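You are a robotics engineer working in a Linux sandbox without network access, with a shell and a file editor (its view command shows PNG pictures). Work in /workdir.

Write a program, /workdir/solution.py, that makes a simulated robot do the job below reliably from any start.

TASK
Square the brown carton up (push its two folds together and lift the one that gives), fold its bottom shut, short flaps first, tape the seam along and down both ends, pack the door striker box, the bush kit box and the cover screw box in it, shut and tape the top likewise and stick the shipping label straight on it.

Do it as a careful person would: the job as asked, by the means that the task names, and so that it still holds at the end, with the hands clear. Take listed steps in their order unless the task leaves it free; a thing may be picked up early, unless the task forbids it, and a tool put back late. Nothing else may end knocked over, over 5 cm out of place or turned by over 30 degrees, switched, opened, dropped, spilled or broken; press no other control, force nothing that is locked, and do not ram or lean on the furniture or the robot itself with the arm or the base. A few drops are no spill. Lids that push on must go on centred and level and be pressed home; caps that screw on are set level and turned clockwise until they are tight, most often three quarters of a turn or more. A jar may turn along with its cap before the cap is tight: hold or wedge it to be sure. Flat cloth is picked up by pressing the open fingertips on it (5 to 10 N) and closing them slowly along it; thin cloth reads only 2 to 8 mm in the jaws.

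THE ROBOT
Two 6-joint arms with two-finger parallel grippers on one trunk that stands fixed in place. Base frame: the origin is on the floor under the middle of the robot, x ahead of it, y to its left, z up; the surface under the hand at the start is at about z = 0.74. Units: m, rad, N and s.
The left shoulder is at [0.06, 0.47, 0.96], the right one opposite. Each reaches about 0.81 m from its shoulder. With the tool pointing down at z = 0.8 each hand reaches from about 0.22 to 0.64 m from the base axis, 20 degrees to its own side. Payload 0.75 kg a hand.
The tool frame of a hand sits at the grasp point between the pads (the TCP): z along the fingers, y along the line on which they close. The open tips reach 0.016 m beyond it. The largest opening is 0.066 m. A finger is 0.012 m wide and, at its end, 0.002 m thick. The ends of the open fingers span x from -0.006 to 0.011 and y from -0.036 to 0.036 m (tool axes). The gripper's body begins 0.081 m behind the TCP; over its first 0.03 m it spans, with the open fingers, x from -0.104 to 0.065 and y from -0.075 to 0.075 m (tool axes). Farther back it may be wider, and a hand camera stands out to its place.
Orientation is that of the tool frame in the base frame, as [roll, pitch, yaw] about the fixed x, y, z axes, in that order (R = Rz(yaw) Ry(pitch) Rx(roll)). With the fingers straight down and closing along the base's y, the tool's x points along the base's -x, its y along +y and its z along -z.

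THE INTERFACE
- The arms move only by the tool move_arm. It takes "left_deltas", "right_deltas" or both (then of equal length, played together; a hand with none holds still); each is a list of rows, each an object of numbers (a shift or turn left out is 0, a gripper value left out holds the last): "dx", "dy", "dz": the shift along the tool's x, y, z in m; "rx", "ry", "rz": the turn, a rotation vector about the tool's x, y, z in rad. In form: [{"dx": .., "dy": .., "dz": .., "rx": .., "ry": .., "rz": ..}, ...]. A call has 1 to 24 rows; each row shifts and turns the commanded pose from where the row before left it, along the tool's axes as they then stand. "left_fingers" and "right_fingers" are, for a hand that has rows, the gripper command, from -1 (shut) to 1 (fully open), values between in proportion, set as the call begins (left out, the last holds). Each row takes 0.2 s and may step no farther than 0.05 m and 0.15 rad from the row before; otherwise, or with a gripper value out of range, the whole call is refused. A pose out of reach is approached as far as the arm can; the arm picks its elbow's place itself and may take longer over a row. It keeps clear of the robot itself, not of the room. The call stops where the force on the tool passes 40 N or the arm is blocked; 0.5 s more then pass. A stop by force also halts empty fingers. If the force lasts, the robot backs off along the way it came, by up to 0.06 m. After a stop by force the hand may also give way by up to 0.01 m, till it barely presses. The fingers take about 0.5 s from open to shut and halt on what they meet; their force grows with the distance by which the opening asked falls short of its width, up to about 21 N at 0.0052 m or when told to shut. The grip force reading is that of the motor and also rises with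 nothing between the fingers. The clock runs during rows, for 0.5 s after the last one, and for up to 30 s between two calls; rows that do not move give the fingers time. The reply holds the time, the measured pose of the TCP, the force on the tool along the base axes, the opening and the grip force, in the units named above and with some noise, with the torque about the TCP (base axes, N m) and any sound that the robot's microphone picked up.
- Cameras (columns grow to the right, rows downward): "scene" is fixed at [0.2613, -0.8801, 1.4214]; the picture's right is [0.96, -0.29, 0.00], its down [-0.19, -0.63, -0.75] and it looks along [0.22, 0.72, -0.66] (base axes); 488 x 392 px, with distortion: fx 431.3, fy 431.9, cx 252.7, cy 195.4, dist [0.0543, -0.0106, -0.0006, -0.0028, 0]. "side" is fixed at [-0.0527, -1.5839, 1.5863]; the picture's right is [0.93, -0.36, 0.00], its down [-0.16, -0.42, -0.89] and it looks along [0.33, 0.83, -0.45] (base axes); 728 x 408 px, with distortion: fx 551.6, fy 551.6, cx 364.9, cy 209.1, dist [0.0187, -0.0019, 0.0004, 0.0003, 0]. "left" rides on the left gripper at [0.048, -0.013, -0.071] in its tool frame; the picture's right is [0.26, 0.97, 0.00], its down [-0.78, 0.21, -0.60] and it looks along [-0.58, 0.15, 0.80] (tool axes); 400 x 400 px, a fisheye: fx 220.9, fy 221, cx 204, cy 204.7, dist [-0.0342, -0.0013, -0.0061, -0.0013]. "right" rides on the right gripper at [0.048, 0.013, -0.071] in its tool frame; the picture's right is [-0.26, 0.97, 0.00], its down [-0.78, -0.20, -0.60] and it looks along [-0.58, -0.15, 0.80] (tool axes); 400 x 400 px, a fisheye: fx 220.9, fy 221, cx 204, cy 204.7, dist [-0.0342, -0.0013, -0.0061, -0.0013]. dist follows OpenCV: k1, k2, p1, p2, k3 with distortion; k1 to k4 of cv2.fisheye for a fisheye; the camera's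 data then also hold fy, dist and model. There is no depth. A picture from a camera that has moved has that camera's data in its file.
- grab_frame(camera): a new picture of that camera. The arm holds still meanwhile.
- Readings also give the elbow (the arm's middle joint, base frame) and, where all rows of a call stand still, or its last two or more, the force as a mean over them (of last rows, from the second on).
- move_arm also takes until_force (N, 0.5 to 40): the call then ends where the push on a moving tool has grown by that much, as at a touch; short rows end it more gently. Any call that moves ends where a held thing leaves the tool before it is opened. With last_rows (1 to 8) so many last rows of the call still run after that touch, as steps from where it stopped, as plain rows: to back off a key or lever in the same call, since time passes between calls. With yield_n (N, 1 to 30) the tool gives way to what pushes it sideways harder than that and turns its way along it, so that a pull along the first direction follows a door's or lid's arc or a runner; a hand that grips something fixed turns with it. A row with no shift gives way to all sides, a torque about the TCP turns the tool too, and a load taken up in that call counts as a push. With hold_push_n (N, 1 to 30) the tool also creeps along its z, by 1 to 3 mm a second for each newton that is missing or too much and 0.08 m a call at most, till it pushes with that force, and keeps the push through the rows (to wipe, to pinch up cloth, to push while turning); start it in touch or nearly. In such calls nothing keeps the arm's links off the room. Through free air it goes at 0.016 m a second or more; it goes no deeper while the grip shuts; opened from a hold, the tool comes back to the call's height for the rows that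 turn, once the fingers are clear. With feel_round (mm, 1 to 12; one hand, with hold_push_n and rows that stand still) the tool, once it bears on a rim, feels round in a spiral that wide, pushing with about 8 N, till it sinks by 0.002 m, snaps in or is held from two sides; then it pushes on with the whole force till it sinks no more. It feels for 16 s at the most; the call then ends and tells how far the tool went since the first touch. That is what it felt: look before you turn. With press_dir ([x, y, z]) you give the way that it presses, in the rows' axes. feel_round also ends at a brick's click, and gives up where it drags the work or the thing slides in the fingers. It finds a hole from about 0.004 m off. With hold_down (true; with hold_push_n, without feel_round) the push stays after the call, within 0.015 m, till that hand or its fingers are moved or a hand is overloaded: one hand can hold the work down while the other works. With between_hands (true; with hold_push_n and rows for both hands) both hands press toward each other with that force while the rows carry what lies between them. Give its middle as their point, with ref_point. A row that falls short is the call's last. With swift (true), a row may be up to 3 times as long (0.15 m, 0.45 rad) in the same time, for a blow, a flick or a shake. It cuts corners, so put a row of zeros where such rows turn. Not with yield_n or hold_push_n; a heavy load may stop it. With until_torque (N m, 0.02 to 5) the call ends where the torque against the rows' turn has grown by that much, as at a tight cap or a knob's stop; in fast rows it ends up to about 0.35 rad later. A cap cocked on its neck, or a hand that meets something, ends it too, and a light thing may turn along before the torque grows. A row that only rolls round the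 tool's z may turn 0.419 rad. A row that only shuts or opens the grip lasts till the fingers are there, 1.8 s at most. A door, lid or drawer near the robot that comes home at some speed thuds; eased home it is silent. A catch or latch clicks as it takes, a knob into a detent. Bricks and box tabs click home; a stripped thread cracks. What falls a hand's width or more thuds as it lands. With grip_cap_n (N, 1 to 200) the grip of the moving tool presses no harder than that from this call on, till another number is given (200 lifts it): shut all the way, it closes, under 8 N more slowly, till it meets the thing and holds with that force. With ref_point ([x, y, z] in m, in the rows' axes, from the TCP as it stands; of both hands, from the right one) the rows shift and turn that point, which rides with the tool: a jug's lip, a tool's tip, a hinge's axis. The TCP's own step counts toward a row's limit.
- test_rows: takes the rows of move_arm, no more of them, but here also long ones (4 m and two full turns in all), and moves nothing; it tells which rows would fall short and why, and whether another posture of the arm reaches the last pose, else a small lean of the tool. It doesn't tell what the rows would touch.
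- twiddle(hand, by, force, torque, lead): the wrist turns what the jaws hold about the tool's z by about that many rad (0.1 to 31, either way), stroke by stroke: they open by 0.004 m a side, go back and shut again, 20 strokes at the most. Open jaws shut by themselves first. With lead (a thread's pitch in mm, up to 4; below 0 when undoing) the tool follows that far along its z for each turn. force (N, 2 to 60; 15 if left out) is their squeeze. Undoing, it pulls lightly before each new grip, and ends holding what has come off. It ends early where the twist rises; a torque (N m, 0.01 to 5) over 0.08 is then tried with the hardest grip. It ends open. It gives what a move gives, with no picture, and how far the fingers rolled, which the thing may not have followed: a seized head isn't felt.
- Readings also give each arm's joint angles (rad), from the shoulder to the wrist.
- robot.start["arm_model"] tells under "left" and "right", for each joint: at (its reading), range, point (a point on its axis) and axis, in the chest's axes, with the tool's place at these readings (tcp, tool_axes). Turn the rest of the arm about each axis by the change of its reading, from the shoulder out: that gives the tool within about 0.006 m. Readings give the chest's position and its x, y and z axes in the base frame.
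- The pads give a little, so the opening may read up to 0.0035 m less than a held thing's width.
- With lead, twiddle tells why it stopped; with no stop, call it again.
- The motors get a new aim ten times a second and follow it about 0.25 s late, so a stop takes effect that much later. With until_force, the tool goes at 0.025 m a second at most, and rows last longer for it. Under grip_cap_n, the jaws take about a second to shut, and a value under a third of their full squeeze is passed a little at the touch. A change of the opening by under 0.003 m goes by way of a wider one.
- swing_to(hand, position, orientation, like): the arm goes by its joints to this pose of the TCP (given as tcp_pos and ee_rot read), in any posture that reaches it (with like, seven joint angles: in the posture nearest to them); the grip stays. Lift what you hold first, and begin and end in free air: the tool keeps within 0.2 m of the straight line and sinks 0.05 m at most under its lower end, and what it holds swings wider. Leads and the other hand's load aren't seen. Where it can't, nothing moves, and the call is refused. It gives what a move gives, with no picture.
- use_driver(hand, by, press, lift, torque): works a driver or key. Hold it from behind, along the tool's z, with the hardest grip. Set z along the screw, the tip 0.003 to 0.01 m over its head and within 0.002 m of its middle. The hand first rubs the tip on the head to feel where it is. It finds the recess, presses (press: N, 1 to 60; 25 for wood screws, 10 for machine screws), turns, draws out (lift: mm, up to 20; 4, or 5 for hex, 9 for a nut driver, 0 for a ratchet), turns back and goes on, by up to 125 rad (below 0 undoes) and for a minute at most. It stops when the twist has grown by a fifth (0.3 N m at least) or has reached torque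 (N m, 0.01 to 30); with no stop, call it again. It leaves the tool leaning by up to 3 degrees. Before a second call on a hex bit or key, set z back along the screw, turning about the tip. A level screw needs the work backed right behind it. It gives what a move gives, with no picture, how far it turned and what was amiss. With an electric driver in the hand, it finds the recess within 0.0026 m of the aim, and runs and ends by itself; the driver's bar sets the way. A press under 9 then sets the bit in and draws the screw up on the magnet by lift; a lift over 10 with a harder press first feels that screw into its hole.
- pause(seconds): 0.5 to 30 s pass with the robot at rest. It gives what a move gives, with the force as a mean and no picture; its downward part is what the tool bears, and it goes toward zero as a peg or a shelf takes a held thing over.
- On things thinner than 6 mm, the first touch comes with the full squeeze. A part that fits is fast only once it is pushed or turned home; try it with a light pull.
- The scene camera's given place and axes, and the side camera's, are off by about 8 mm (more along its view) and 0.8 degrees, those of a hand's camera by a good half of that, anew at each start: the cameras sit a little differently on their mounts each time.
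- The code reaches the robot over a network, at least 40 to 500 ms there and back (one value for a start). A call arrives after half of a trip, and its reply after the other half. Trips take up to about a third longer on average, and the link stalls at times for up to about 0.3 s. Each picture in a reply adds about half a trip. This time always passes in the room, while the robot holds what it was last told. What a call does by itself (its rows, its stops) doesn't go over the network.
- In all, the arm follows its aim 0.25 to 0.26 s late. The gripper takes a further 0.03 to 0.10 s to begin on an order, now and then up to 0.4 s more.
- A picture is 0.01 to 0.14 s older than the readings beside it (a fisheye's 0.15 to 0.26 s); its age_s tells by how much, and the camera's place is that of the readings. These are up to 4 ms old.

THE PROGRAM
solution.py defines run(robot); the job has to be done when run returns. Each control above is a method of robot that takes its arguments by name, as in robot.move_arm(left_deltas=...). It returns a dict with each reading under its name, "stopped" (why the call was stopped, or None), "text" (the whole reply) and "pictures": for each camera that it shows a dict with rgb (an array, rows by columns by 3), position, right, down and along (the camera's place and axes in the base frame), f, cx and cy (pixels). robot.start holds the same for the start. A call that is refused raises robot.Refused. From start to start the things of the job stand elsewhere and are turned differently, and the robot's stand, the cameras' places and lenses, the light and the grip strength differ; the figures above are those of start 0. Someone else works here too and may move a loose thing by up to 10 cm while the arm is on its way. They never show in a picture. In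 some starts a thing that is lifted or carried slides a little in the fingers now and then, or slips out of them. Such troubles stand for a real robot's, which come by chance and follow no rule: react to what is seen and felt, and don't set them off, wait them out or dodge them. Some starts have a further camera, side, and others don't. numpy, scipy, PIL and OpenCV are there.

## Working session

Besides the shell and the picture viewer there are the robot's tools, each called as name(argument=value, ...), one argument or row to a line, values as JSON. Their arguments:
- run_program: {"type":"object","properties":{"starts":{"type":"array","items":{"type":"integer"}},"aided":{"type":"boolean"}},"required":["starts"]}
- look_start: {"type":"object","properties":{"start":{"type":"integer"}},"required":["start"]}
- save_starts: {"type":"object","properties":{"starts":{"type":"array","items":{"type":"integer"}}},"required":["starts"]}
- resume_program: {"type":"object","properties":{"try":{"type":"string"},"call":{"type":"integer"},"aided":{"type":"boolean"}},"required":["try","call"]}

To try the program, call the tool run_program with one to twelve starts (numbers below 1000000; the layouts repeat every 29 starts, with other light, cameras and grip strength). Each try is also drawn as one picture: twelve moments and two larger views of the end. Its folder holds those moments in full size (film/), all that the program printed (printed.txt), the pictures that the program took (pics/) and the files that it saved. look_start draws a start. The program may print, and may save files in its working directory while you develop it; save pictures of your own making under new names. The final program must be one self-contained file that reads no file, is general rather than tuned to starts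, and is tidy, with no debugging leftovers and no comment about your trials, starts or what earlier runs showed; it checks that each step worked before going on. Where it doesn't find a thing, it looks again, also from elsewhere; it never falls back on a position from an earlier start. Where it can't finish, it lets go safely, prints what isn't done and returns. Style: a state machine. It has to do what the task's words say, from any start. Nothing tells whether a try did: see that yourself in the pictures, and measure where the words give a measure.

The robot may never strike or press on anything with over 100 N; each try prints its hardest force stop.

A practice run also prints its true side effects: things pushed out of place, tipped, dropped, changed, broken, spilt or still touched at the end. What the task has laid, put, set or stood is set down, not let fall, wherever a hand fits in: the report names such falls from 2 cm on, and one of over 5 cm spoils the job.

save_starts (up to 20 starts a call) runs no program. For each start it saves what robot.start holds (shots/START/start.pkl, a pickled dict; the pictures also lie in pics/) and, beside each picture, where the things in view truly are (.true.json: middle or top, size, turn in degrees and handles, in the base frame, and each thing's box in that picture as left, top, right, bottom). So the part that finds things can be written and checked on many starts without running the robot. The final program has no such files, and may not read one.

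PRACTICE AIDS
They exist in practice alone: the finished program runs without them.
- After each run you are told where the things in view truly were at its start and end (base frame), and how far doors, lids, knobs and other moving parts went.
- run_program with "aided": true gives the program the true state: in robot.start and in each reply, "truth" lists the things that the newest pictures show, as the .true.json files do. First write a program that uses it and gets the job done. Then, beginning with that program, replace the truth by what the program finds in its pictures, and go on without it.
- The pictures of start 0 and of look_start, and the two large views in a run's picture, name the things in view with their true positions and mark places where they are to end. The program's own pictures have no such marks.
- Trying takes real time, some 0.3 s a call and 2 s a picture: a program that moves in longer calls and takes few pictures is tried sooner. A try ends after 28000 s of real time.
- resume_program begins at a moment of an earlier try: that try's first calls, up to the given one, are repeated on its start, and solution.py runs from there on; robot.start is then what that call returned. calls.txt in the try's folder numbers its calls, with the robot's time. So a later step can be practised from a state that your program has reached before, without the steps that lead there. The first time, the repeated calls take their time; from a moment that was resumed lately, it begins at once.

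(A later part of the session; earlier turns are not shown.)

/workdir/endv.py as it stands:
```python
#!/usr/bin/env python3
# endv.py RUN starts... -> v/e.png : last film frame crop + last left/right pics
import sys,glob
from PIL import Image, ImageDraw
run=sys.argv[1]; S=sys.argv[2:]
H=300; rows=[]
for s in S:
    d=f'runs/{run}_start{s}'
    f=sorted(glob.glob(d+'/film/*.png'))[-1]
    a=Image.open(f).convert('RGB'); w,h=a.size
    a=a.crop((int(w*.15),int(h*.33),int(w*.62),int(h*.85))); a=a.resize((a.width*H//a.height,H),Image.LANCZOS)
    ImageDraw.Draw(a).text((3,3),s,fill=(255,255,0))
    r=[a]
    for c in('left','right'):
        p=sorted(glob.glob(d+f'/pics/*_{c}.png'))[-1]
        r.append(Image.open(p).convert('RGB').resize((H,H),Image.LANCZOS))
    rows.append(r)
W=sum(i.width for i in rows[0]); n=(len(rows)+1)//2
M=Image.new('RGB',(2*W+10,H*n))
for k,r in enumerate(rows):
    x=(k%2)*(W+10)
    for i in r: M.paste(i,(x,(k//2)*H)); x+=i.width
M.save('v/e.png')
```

View /workdir/v/c1.png

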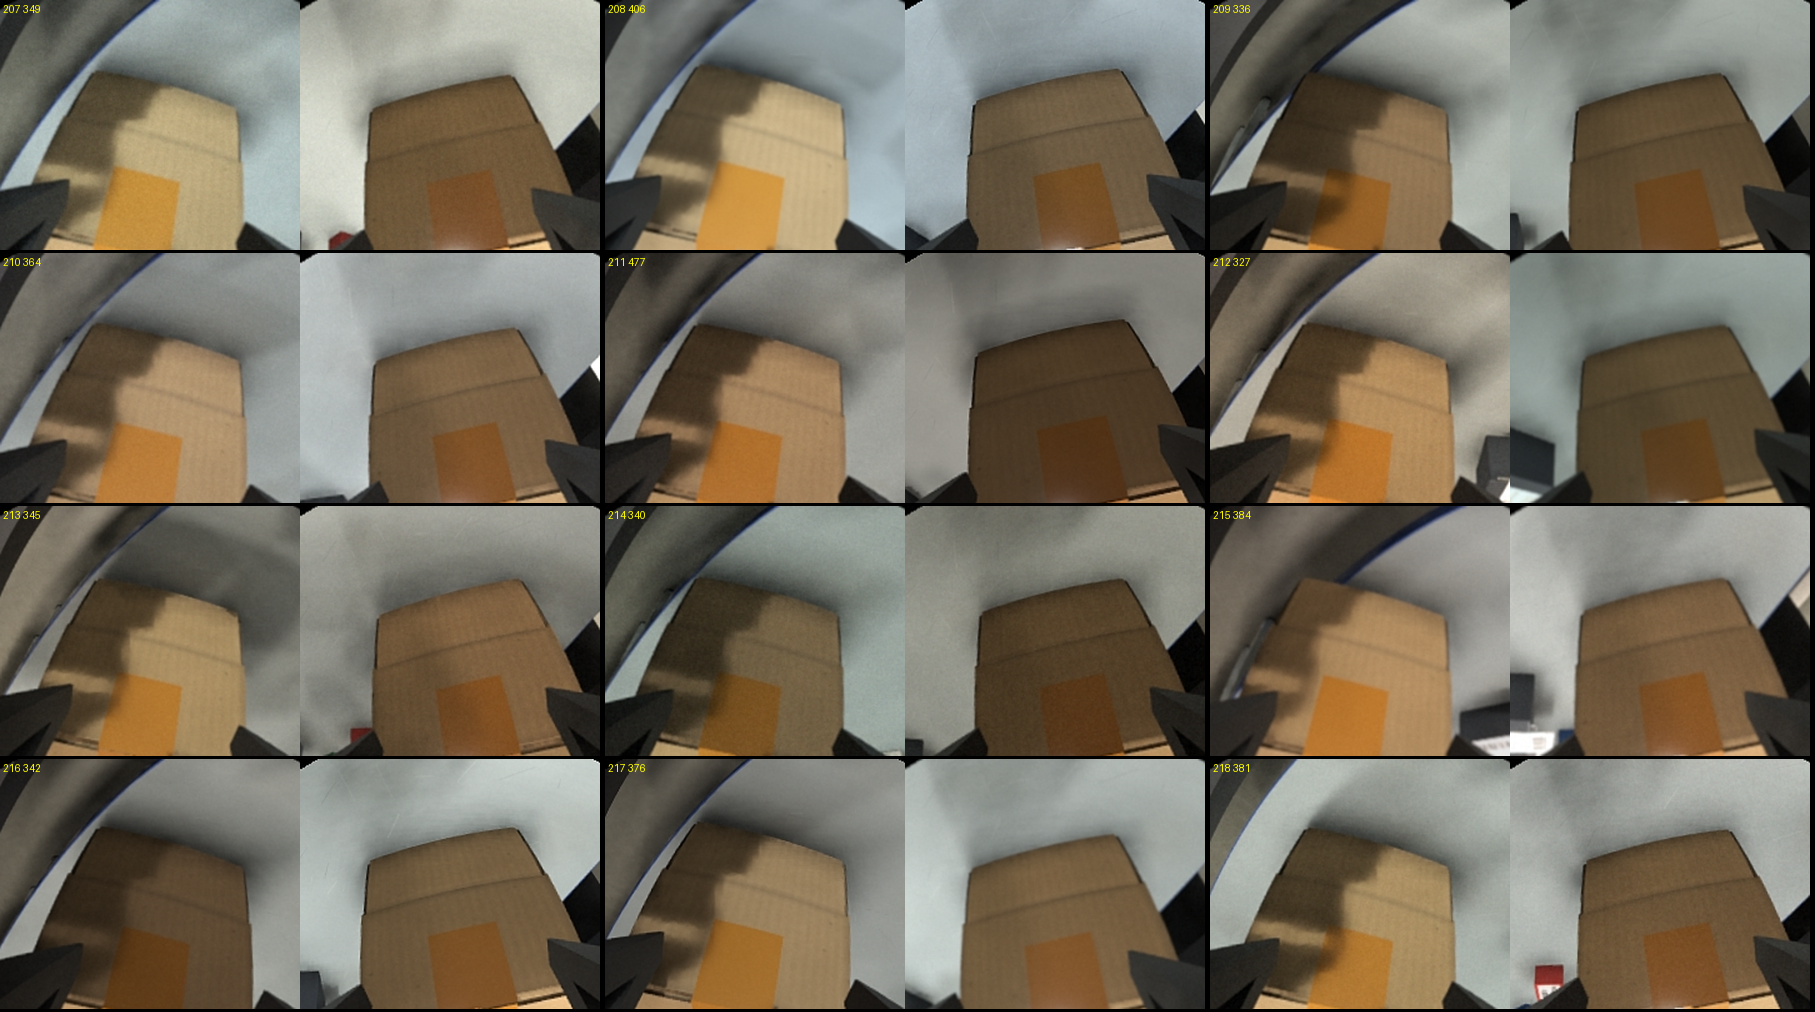

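View /workdir/v/c2.png

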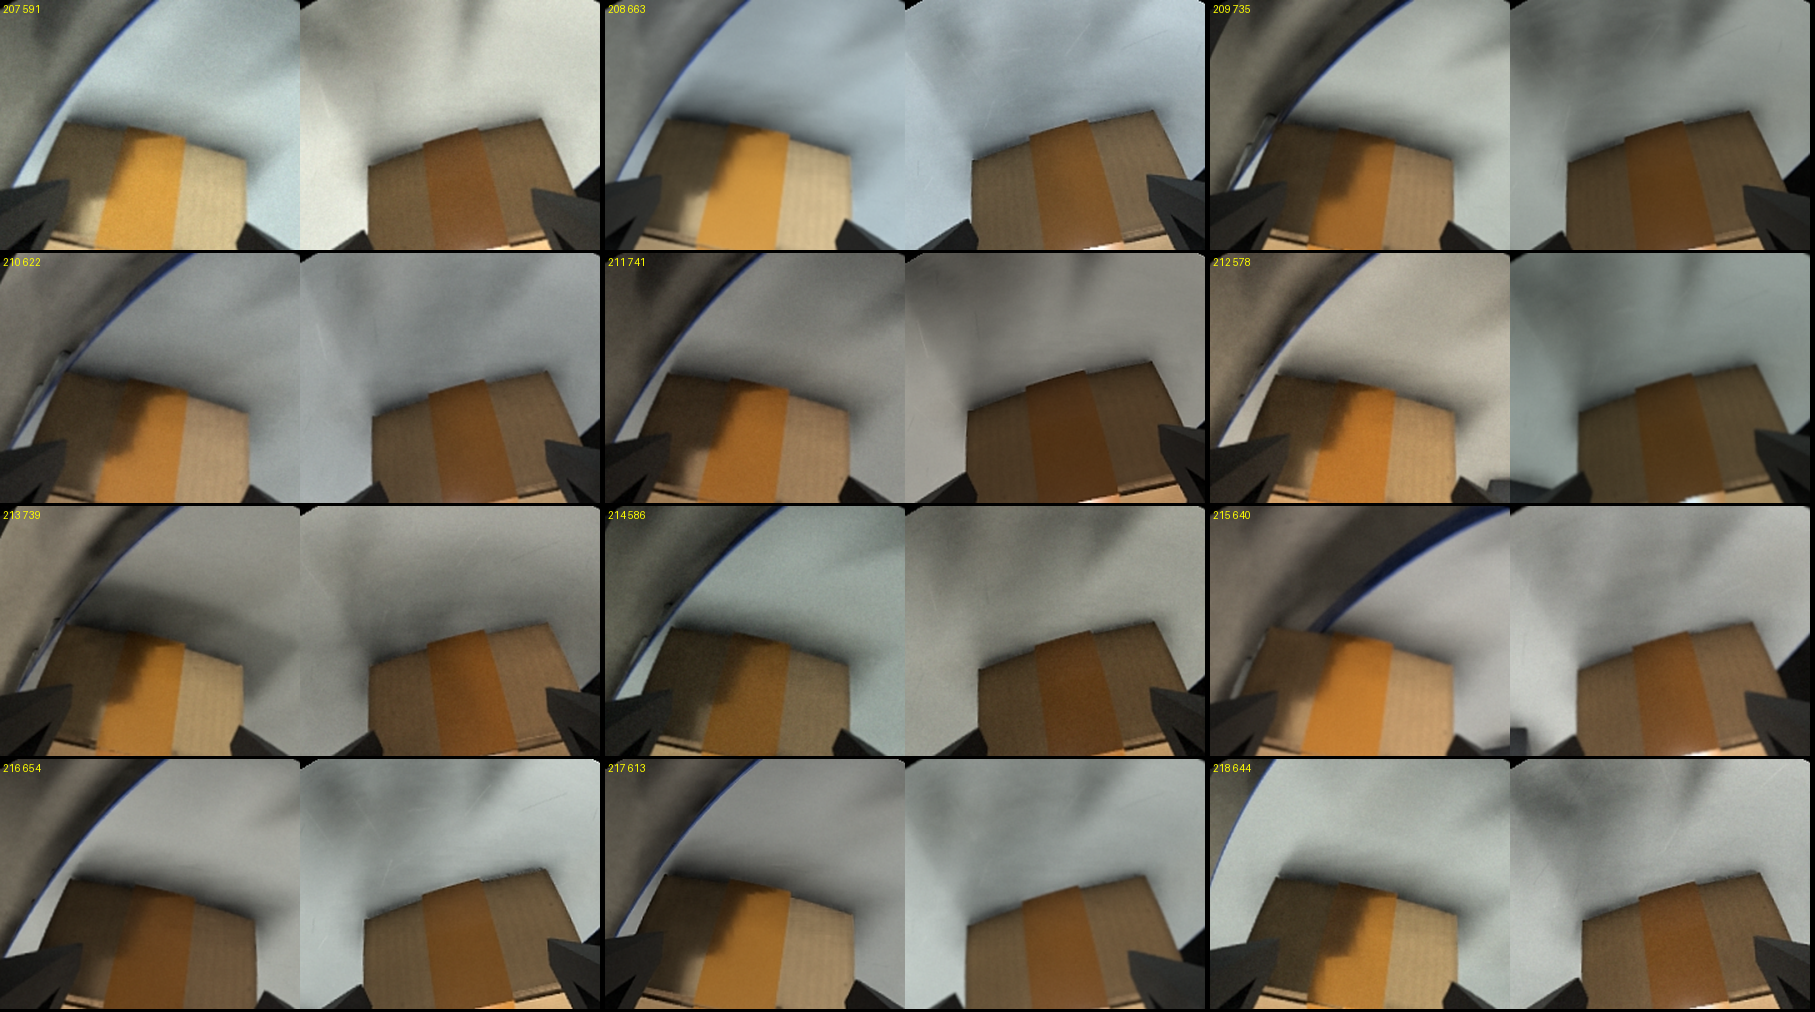

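```bash
cd /workdir; sed -n 1,560p solution.py
```

```text
"""Squares, tapes, packs, shuts and labels a carton with two arms. `Job`, at the end, is the state machine."""
import re
from collections import Counter
from contextlib import contextmanager, suppress
from itertools import chain, groupby, product

import cv2
import numpy as np
from scipy.optimize import least_squares
from scipy.spatial.transform import Rotation

LEFT, RIGHT = HANDS = ('left', 'right')
X, Y, Z = np.eye(3)
DEG = np.pi / 180
BENCH = 0.74


class Trouble(Exception):
    """A step did not come out as it has to."""


# ---------------------------------------------------------------- geometry

def vec(*v):
    return np.array(v, float)


def first(items):
    return items[0]


def norm(v):
    return float(np.linalg.norm(v))


def unit(v):
    return np.asarray(v, float) / norm(v)


def wrap(a, period=2 * np.pi):
    return (a + period / 2) % period - period / 2


def rot(v):
    return Rotation.from_rotvec(v).as_matrix()


def rotvec(R):
    return Rotation.from_matrix(R).as_rotvec()


def rx(a):
    c, s = np.cos(a), np.sin(a)
    return np.array([[1, 0, 0], [0, c, -s], [0, s, c]])


def ry(a):
    c, s = np.cos(a), np.sin(a)
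    return np.array([[c, 0, s], [0, 1, 0], [-s, 0, c]])


def rz(a):
    c, s = np.cos(a), np.sin(a)
    return np.array([[c, -s, 0], [s, c, 0], [0, 0, 1]])


def axes(z, x=None, y=None):
    """The rotation with this z whose x (or y) is nearest to the one given."""
    z = unit(z)
    y = unit(np.cross(z, x if y is None else np.cross(y, z)))
    return np.stack([np.cross(y, z), y, z], 1)


def aim(heading, dip, roll=0):
    """Tool axes from degrees; at roll 0 the jaws close level and the hand camera is underneath."""
    return rz(heading * DEG) @ ry((90 + dip) * DEG) @ rz(roll * DEG)


class Pose:
    """A frame. `a @ b` chains two of them, `a(points)` maps points out of it."""

    def __init__(self, p=(0, 0, 0), R=None, push=(0, 0, 0)):
        self.p = np.array(p, float)
        self.R = np.eye(3) if R is None else R
        self.push = np.array(push, float)

    def pushing(self, force=(0, 0, 0)):
        """The same pose, for a tool that is to bear on something with this force."""
        return Pose(self.p, self.R, force)

    def __matmul__(self, other):
        return Pose(self.p + self.R @ other.p, self.R @ other.R)

    def __call__(self, *points):
        return np.asarray(points[0] if len(points) == 1 else points, float) @ self.R.T + self.p

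    def __add__(self, shift):
        return Pose(self.p + shift, self.R, self.push)

    def __sub__(self, shift):
        return self + -shift

    @property
    def inv(self):
        return Pose(-self.R.T @ self.p, self.R.T)

    @property
    def yaw(self):
        return float(np.arctan2(self.R[1, 0], self.R[0, 0]))

    def toward(self, other, share):
        turn = rotvec(self.R.T @ other.R)
        return Pose(self.p + (other.p - self.p) * share, self.R @ rot(turn * share),
                    self.push + (other.push - self.push) * share)

    def apart(self, other):
        return norm(self.p - other.p), norm(rotvec(self.R.T @ other.R))

    def near(self, other, distance, degrees):
        far, turn = self.apart(other)
        return far < distance and turn < degrees * DEG


def put(point, where, R):
    """The frame with axes R that has its own `point` at `where`."""
    return Pose(np.asarray(where, float) - R @ np.asarray(point, float), R)


def on_bench(x, y, yaw):
    return Pose((x, y, BENCH), rz(yaw))


# ---------------------------------------------------------------- arms

UPPER_ARM, ELBOW_SET, FOREARM, HAND = 0.30585, 0.19596, 0.3, 0.1998
TIP, OPEN = vec(0, 0, 0.016), 0.066
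JOINT_MIN = vec(-3.0, -1.77, 0.42, -3.0, -1.78, -3.0)
JOINT_MAX = vec(3.0, 1.17, 3.05, 3.0, 2.15, 3.0)
GIVE = vec(10, 2.4, 2.4, 9, 8, 9) * 1e-3            # rad that a joint yields per N m
STICTION = vec(3.7, 11, 7.5, 3, 2, 4.5) * 1e-3      # rad that a moving joint trails by
LENS = {LEFT: Pose((0.048, -0.0128, -0.0705), rot([-0.5438, -0.4187, 1.2638])),
        RIGHT: Pose((0.048, 0.0128, -0.0705), rot([-0.4482, -0.5825, 1.7582]))}


class Arm:
    """Kinematics of one arm. `errors` holds 6 joint zeros, the shift (3) and lean (2) of its
    foot and the shift (3) and lean (2) of its camera; with them, poses are true ones."""

    def __init__(self, side):
        self.side = side
        self.sign = 1.0 if side == RIGHT else -1.0
        self.shoulder = vec(0.06, -0.47 * self.sign, 0.96)
        self.stride = np.full(6, 0.3)
        self.set_errors(np.zeros(16))

    def set_errors(self, e):
        self.zeros = e[:6].copy()
        self.foot = put(self.shoulder, self.shoulder + e[6:9], rx(e[9]) @ ry(e[10]))
        self.lens = Pose(LENS[self.side].p + e[11:14], rx(e[14]) @ ry(e[15]) @ LENS[self.side].R)

    def chain(self, q):
        """Elbow, wrist, the six joint axes and the tool, as the motors reckon them."""
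        base = rz(self.sign * q[0])
        elbow = self.shoulder + base @ ry(q[1] + ELBOW_SET)[:, 2] * UPPER_ARM
        fore = base @ ry(q[1] + q[2]) @ rz(self.sign * q[3])
        wrist = elbow + fore[:, 2] * FOREARM
        R = fore @ ry(q[4]) @ rz(self.sign * q[5])
        s = self.sign
        joints = np.array([s * Z, base[:, 1], base[:, 1], s * fore[:, 2], fore[:, 1], s * R[:, 2]])
        return elbow, wrist, joints, Pose(wrist + R[:, 2] * HAND, R)

    def read_pose(self, q):
        return self.chain(q)[3]

    def true_pose(self, q):
        return self.foot @ self.read_pose(q + self.zeros)

    def jacobian(self, q, point=(0, 0, 0)):
        elbow, wrist, joints, tool = self.chain(q)
        pivots = np.array([self.shoulder, self.shoulder, elbow, wrist, wrist, wrist])
        return np.vstack([np.cross(joints, tool(point) - pivots).T, joints.T])

    def postures(self, pose):
        """Both wrist postures for a pose as the motors reckon it."""
        d = pose.p - pose.R[:, 2] * HAND - self.shoulder
        c = (d @ d - UPPER_ARM ** 2 - FOREARM ** 2) / (2 * UPPER_ARM * FOREARM)
        if abs(c) > 1:
            return []
        bend, heading = np.arccos(c), np.arctan2(d[1], d[0])
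        lean = np.arctan2(np.hypot(d[0], d[1]), d[2]) - np.arctan2(FOREARM * np.sin(bend), UPPER_ARM + FOREARM * c)
        M, s = (rz(heading) @ ry(lean + bend)).T @ pose.R, self.sign
        return [vec(s * heading, lean - ELBOW_SET, bend + ELBOW_SET, s * np.arctan2(k * M[1, 2], k * M[0, 2]),
                    k * np.arccos(np.clip(M[2, 2], -1, 1)), s * np.arctan2(k * M[2, 1], -k * M[2, 0]))
                for k in (1, -1)]

    def solutions(self, pose):
        """Joint readings that give a true pose, clear of the joints' ends and of full stretch."""
        found = [q - self.zeros for q in self.postures(self.foot.inv @ pose)]
        return [q for q in found if (q > JOINT_MIN).all() and (q < JOINT_MAX).all()]

    def stretch(self, pose):
        """The share of the arm's length that a pose takes."""
        return norm(pose(-Z * HAND) - self.foot(self.shoulder)) / (UPPER_ARM + FOREARM)

    def heading(self, point):
        """The direction from the shoulder to a point, in degrees."""
        return np.arctan2(*(point - self.shoulder)[1::-1]) / DEG

    def solve(self, pose, near=vec(0, 0, 1.5, 0, 1.5, 0)):
        return min(self.solutions(pose), key=lambda q: np.abs(q - near).sum(), default=None)

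    def follow(self, pose, last, point):
        """The joints one step on from `last`. Where they cannot give the whole pose, the tool's `point`
        keeps its place and the tool leans."""
        q = self.solve(pose, last)
        if q is not None and (np.abs(q - last) < self.stride).all():
            return q
        if self.stretch(pose) > 1.06:
            return None

        def miss(q):
            at = self.true_pose(q)
            return np.r_[(at(point) - pose(point)) * 100, rotvec(at.R.T @ pose.R), (q - last) * 0.1]

        last = np.clip(last, JOINT_MIN + 1e-6, JOINT_MAX - 1e-6)
        bounds = np.maximum(JOINT_MIN, last - self.stride), np.minimum(JOINT_MAX, last + self.stride)
        fit = least_squares(miss, last, bounds=bounds, max_nfev=30)
        return fit.x if norm(fit.fun[:3]) < 0.2 and norm(fit.fun[3:6]) < 0.3 else None

    def rehearse(self, start, poses, point=TIP):
        """The joints along a path that is begun in the posture `start` and how far the tool leans, or None."""
        track, lean = [start], 0.0
        for a, b in zip(poses, poses[1:]):
            far, turn = a.apart(b)
            count = int(max(far / 0.025, turn / 0.12)) + 1
            for k in range(count):
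                pose = a.toward(b, (k + 1) / count)
                track.append(self.follow(pose, track[-1], point))
                if track[-1] is None:
                    return None
                lean = max(lean, self.true_pose(track[-1]).apart(pose)[1])
        return np.array(track), lean

    def sag(self, q, load):
        """How far the joints yield to the arm's weight and to a load (kg, its middle in tool axes)."""
        torque = -9.8 * (0.9 * self.jacobian(q, (0, 0, -0.11))[2] + load[0] * self.jacobian(q, load[1])[2])
        forearm = 1.33 * np.sin(q[1] + q[2])
        return GIVE * (torque + vec(0, forearm + 3.97 * np.sin(q[1] + ELBOW_SET), forearm, 0, 0, 0))


class Hand(Arm):
    """An arm in use: what it reads, where it is meant to be and what it was last told."""

    def __init__(self, side, reply):
        super().__init__(side)
        self.carry()
        self.trim = np.zeros(6)
        self.trail = np.zeros(6)
        self.push = np.zeros(3)
        self.read(reply)
        self.goal, self.told = self.q.copy(), self.reading

    def carry(self, held=np.zeros((0, 4)), load=(0.0, (0, 0, 0)), bears_at=TIP):
        """Sets what the hand holds: its shape, its load and the point with which it touches the work."""
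        self.held, self.load, self.bears_at = held, load, bears_at

    def read(self, reply):
        s = self.side
        self.reading = Pose(reply[s + '_tcp_pos'], Rotation.from_euler('xyz', reply[s + '_ee_rot']).as_matrix())
        q = np.delete(np.array(reply[s + '_joint angles'], float), 2)
        J = self.jacobian(q)[:3]
        self.q = q + J.T @ np.linalg.solve(J @ J.T + 0.01 * np.eye(3), self.reading.p - self.read_pose(q).p)
        self.gap = reply[s + '_finger_gap']

    @property
    def at(self):
        return self.true_pose(self.q)

    @property
    def aim(self):
        return self.true_pose(self.goal).pushing(self.push)

    @property
    def busy(self):
        return len(self.held) > 0 or self.push.any()

    def start_afresh(self):
        """After a stop, the hand is meant to be where it has ended up, and bears on nothing till its next move."""
        self.goal, self.trim, self.trail = self.q.copy(), np.zeros(6), np.zeros(6)
        self.told = self.read_pose(self.q - self.sag(self.q, self.load))

    def command(self, q, push=np.zeros(3)):
        """The pose to ask for so that the joints, moving on from their last goal, come to rest at q."""
        self.trail = np.clip(self.trail + (q - self.goal) / 0.002, -1, 1)
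        self.goal, self.push = q, push
        bearing = GIVE * (push @ self.jacobian(q, self.bears_at)[:3])
        return self.read_pose(q - self.sag(q, self.load) + bearing + STICTION * self.trail + self.trim)

    def tell(self, pose):
        """The row that leads on from what the hand was last told to a pose."""
        step, self.told = self.told.inv @ pose, pose
        return dict(zip(('dx', 'dy', 'dz', 'rx', 'ry', 'rz'), map(float, [*step.p, *rotvec(step.R)])))


class Body:
    """Moves the two hands along paths of true poses."""

    def __init__(self, robot):
        self.robot = robot
        self.reply, self.heard = robot.start, ''
        self.hands = {side: Hand(side, robot.start) for side in HANDS}
        self.left, self.right = self.hands[LEFT], self.hands[RIGHT]

    def take(self, reply):
        self.reply = reply
        self.heard += reply['text'].partition('heard:')[2].partition('\n')[0]
        for hand in self.hands.values():
            hand.read(reply)
            if reply['stopped']:
                hand.start_afresh()

    def play(self, tracks, grips=None):
        """Runs joint tracks ({hand: [(q, push), ...]}, of one length); False if the robot stopped on the way."""
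        poses = {hand: [hand.told] + [hand.command(*step) for step in track] for hand, track in tracks.items()}
        rows = []
        for i in range(1, len(next(iter(poses.values())))):
            parts = max(int(max(d / 0.049, a / 0.148)) + 1 for d, a in (p[i - 1].apart(p[i]) for p in poses.values()))
            rows += [{hand: p[i - 1].toward(p[i], (k + 1) / parts) for hand, p in poses.items()} for k in range(parts)]
        fingers = {hand.side + '_fingers': float(np.clip(gap / 0.033 - 1, -1, 1)) for hand, gap in (grips or {}).items()}
        return all(self.send(rows[i:i + 24], fingers) for i in range(0, len(rows), 24))

    def send(self, rows, fingers):
        """Makes one call of some rows ({hand: pose}); False if it was stopped or ended at a row that fell short."""
        deltas = {hand.side + '_deltas': [hand.tell(row[hand]) for row in rows] for hand in rows[0]}
        self.take(self.robot.move_arm(**deltas, **fingers))
        short = dict(re.findall(r'(\w+) hand out of reach\D*(\d+)', self.reply['text']))
        if short and not self.reply['stopped']:
            for hand, pose in rows[min(map(int, short.values())) - 1].items():
                hand.start_afresh()
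                if hand.side not in short:
                    hand.told = pose
        return not (short or self.reply['stopped'])

    def tracks(self, paths, speed):
        """Joint tracks that follow straight lines through the given poses."""
        paths = {hand: [hand.aim] + (p if isinstance(p, list) else [p]) for hand, p in paths.items()}
        tracks = {hand: [(hand.goal, hand.push)] for hand in paths}
        for i in range(1, len(next(iter(paths.values())))):
            spans = [p[i - 1].apart(p[i]) for p in paths.values()]
            count = max(int(max(d / (0.2 * speed), a / min(0.14, 1.6 * speed)) - 1e-6) + 1 for d, a in spans)
            for hand, p in paths.items():
                for k in range(count):
                    pose = p[i - 1].toward(p[i], (k + 1) / count)
                    q = hand.follow(pose, tracks[hand][-1][0], hand.bears_at)
                    if q is None:
                        raise Trouble(f'the {hand.side} hand cannot follow its path at {pose.p.round(3)}')
                    tracks[hand].append((q, pose.push))
        return {hand: track[1:] for hand, track in tracks.items()}

    def move(self, paths, speed=0.12, grips=None):
        return self.play(self.tracks(paths, speed), grips)

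    def go(self, paths, speed=0.12, grips=None):
        """A move that must not be stopped."""
        if not self.move(paths, speed, grips):
            raise Trouble(f"a move was stopped: {self.reply['stopped'] or 'out of reach'}")

    def grip(self, grips):
        self.play({hand: [(hand.goal, hand.push)] for hand in grips}, grips)

    def wait(self, seconds):
        self.take(self.robot.pause(seconds=seconds))

    def settle(self, *hands):
        """Takes out what is left of the servo error of hands that touch nothing."""
        for _ in range(2):
            off = [hand for hand in hands if hand.at.apart(hand.aim)[0] > 0.0015]
            if not off:
                break
            for hand in off:
                hand.trim += np.clip(hand.goal - hand.q, -0.02, 0.02)
            self.play({hand: [(hand.goal, hand.push)] for hand in off})



# ---------------------------------------------------------------- cameras

class View:
    """A picture, with its lens and the place it was taken from."""

    def __init__(self, picture, hand=None, robot_shape=np.zeros((0, 4))):
        self.rgb = np.ascontiguousarray(picture['rgb'])
        self.f = vec(picture['f'], picture.get('fy', picture['f']))
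        self.c = vec(picture['cx'], picture['cy'])
        self.k = np.array(picture.get('dist', np.zeros(5)), float)
        self.fisheye = picture.get('model') == 'fisheye'
        self.hand, self.q, self.gap = hand, hand and hand.q.copy(), hand and hand.gap
        self.pose = Pose(picture['position'], axes(picture['along'], x=picture['right']))
        self.place()
        self.cover = balls(self.pose.inv, robot_shape)
        self.cover = self.cover[np.linalg.norm(self.cover[:, :3], axis=1) > self.cover[:, 3] + 0.005]

    def place(self):
        if self.hand:
            self.pose = self.hand.true_pose(self.q) @ self.hand.lens

    def stretch(self, angle):
        t, k = np.minimum(angle, 1.35) ** 2, self.k
        return 1 + t * (k[0] + t * (k[1] + t * (k[2] + t * k[3])))

    def distort(self, xy):
        k, x, y = self.k, xy[..., 0], xy[..., 1]
        r = np.minimum(x * x + y * y, 2)
        g = 1 + r * (k[0] + r * (k[1] + r * k[4]))
        return np.stack([x * g + 2 * k[2] * x * y + k[3] * (r + 2 * x * x),
                         y * g + k[2] * (r + 2 * y * y) + 2 * k[3] * x * y], -1)

    def project(self, points):
        p = self.pose.inv(points)
        if self.fisheye:
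            r = np.hypot(p[..., 0], p[..., 1]) + 1e-12
            angle = np.arctan2(r, p[..., 2])
            return p[..., :2] * (angle * self.stretch(angle) / r)[..., None] * self.f + self.c
        return self.distort(p[..., :2] / np.maximum(p[..., 2:], 1e-3)) * self.f + self.c

    def rays(self, pixels):
        seen = (np.asarray(pixels, float) - self.c) / self.f
        if self.fisheye:
            angle = r = np.linalg.norm(seen, axis=-1, keepdims=True) + 1e-12
            for _ in range(10):
                angle = r / self.stretch(angle)
            d = np.concatenate([seen * np.sin(angle) / r, np.cos(angle)], -1)
        else:
            xy = seen
            for _ in range(6):
                xy = xy + seen - self.distort(xy)
            d = np.concatenate([xy, np.ones_like(xy[..., :1])], -1)
        return d / np.linalg.norm(d, axis=-1, keepdims=True) @ self.pose.R.T

    def on_level(self, pixels, z):
        d = self.rays(pixels)
        return self.pose.p + d * (z - self.pose.p[2]) / d[..., 2:]

    def sample(self, image, points):
        uv = self.project(points).astype(np.float32)
        return cv2.remap(image, uv[..., 0], uv[..., 1], cv2.INTER_LINEAR)

    def shows(self, points):
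        """Which of the points are in the picture, with no part of the robot before them."""
        pixels, p = self.project(points), self.pose.inv(points)
        inside = (pixels > 5).all(1) & (pixels < vec(*self.rgb.shape[1::-1]) - 6).all(1)
        depth = np.linalg.norm(p, axis=1, keepdims=True)
        nearest = np.clip(p / depth @ self.cover[:, :3].T, 0, depth)[..., None] * (p / depth)[:, None]
        free = np.linalg.norm(nearest - self.cover[:, :3], axis=2) > self.cover[:, 3] * 1.1
        return inside & (p[:, 2] > 0.45 * depth[:, 0]) & free.all(1)


# ---------------------------------------------------------------- keeping clear

PALM = np.array([(-0.002, y, -0.084, 0.022) for y in (-0.056, -0.028, 0, 0.028, 0.056)] + [
    (-0.013, 0, -0.113, 0.03), (-0.095, 0, -0.114, 0.032), (0.05, 0, -0.079, 0.024), (0, 0, -0.15, 0.036)])
FINGER = np.array([(0.0025, 0.002, 0.008, 0.008), (0.003, 0.008, -0.015, 0.014), (0.003, 0.016, -0.045, 0.024)])


def balls(frame, shape):
    """A shape, given as rows of (x, y, z, radius), moved into a frame."""
    return np.c_[frame(shape[:, :3]), shape[:, 3]]


def rod(a, b, radius, count):
    return np.c_[np.linspace(a, b, count), np.full(count, radius)]


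def arm_shape(arm, q, gap=OPEN, held=np.zeros((0, 4))):
    elbow, wrist, _, tool = arm.chain(q + arm.zeros)
    finger = FINGER + (0, gap / 2, 0, 0)
    hand = balls(tool, np.vstack([PALM, finger, finger * (1, -1, 1, 1), held]))
    return balls(arm.foot, np.vstack([rod(arm.shoulder, elbow, 0.05, 7), rod(elbow, wrist, 0.042, 8), hand]))


def between(a, b):
    """The clear distance between two shapes."""
    return float((np.linalg.norm(a[:, None, :3] - b[:, :3], axis=2) - a[:, None, 3] - b[:, 3]).min())


class Block:
    """An upright box: its frame lies in the middle of its underside."""

    def __init__(self, frame, size):
        self.frame, self.half = frame, np.array(size) / 2
        self.inward = (frame + Z * self.half[2]).inv

    def distance(self, shape):
        out = np.abs(self.inward(shape[:, :3])) - self.half
        return float((np.linalg.norm(np.maximum(out, 0), axis=1) + np.minimum(out.max(1), 0) - shape[:, 3]).min())

    def footprint(self):
        xs, ys = np.meshgrid(*(np.linspace(-h, h, int(h / 0.01) + 2) for h in self.half[:2]))
        return balls(self.frame, np.c_[xs.ravel(), ys.ravel(), np.tile((0.015, 0), (xs.size, 1))])


class Room(dict):
    """What is in the way: lists of blocks, by name."""

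    def distance(self, shape, but=()):
        return min((b.distance(shape) for name, blocks in self.items() if name not in but for b in blocks), default=1.0)

    def space(self, block, but=()):
        """How far a block that stands on the bench is from the things round it."""
        return self.distance(block.footprint(), ('bench', *but))


FURNITURE = {'bench': [Block(Pose((0.62, 0, 0)), (0.8, 3, BENCH))],
             'walls': [Block(Pose((-0.3, 0, 0)), (0.24, 3, 2)), Block(Pose((1.1, 0, 0)), (0.24, 3, 2))],
             'stand': [Block(Pose((-0.02, 0, 0.76)), (0.43, 1.24, 0.072))]
             + [Block(Pose((0.04, y, 0.83)), (0.2, 0.16, 0.15)) for y in (-0.47, 0.47)]}
UPPER, FORE, PAST_ELBOW, PAST_WRIST, TO_PALM = slice(0, 7), slice(7, 13), slice(7, None), slice(15, None), slice(7, 24)


class Mover(Body):
    """A body that finds its way past the things in the room and past itself."""

    def __init__(self, robot):
        super().__init__(robot)
        self.room, self.margin = Room(FURNITURE), 0.04
        self.dice = np.random.default_rng(0)
        self.rest = {hand: vec(-0.5, -0.65, 2.0, 0, 1.5, 0) for hand in self.hands.values()}

    def other(self, hand):
        return self.left if hand is self.right else self.right

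    def shape(self, hand, q=None, gap=None):
        return arm_shape(hand, hand.goal if q is None else q, hand.gap if gap is None else gap, hand.held)

    def clearance(self, hand, q, others=None, touching=(), gap=None):
        """How far an arm is from the room, itself and the shape `others`; its fingers may touch some things."""
        shape = self.shape(hand, q, gap)
        gaps = [self.room.distance(shape[PAST_ELBOW], touching), between(shape[PAST_WRIST], shape[UPPER]) + 0.02,
                between(shape[PAST_WRIST], shape[FORE]) + 0.045]
        gaps += [block.distance(shape[TO_PALM]) + 0.015 for name in touching for block in self.room.get(name, [])]
        return min(gaps + ([] if others is None else [between(shape, others)]))

    def entry(self, hand, poses, touching=(), gap=None, least=0.003):
        """The best posture in which to begin a path, and its cost: infinite if the path cannot be followed."""
        best = None, np.inf
        for start in hand.solutions(poses[0]) if max(map(hand.stretch, poses)) < 1.02 else []:
            track, lean = hand.rehearse(start, poses, hand.bears_at) or (None, 0)
            if track is not None:
                room = min(self.clearance(hand, q, None, touching, gap) for q in [*track[::2], track[-1]])
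                cost = 0.1 * np.abs(start - hand.goal).sum() + 0.2 * np.abs(np.diff(track, axis=0)).sum() + 30 * lean \
                    + 200 * max(0, 0.015 - room) + 3 * max(0, 0.3 - np.abs(track[:, 4]).min())
                if room > least and cost < best[1]:
                    best = start, cost
        return best

    def route(self, hand, goal, others):
        """Postures that lead to the goal through free air, or None."""
        ends = [(q, self.clearance(hand, q, others) - 0.002) for q in (hand.goal, goal)]

        def free(q):
```

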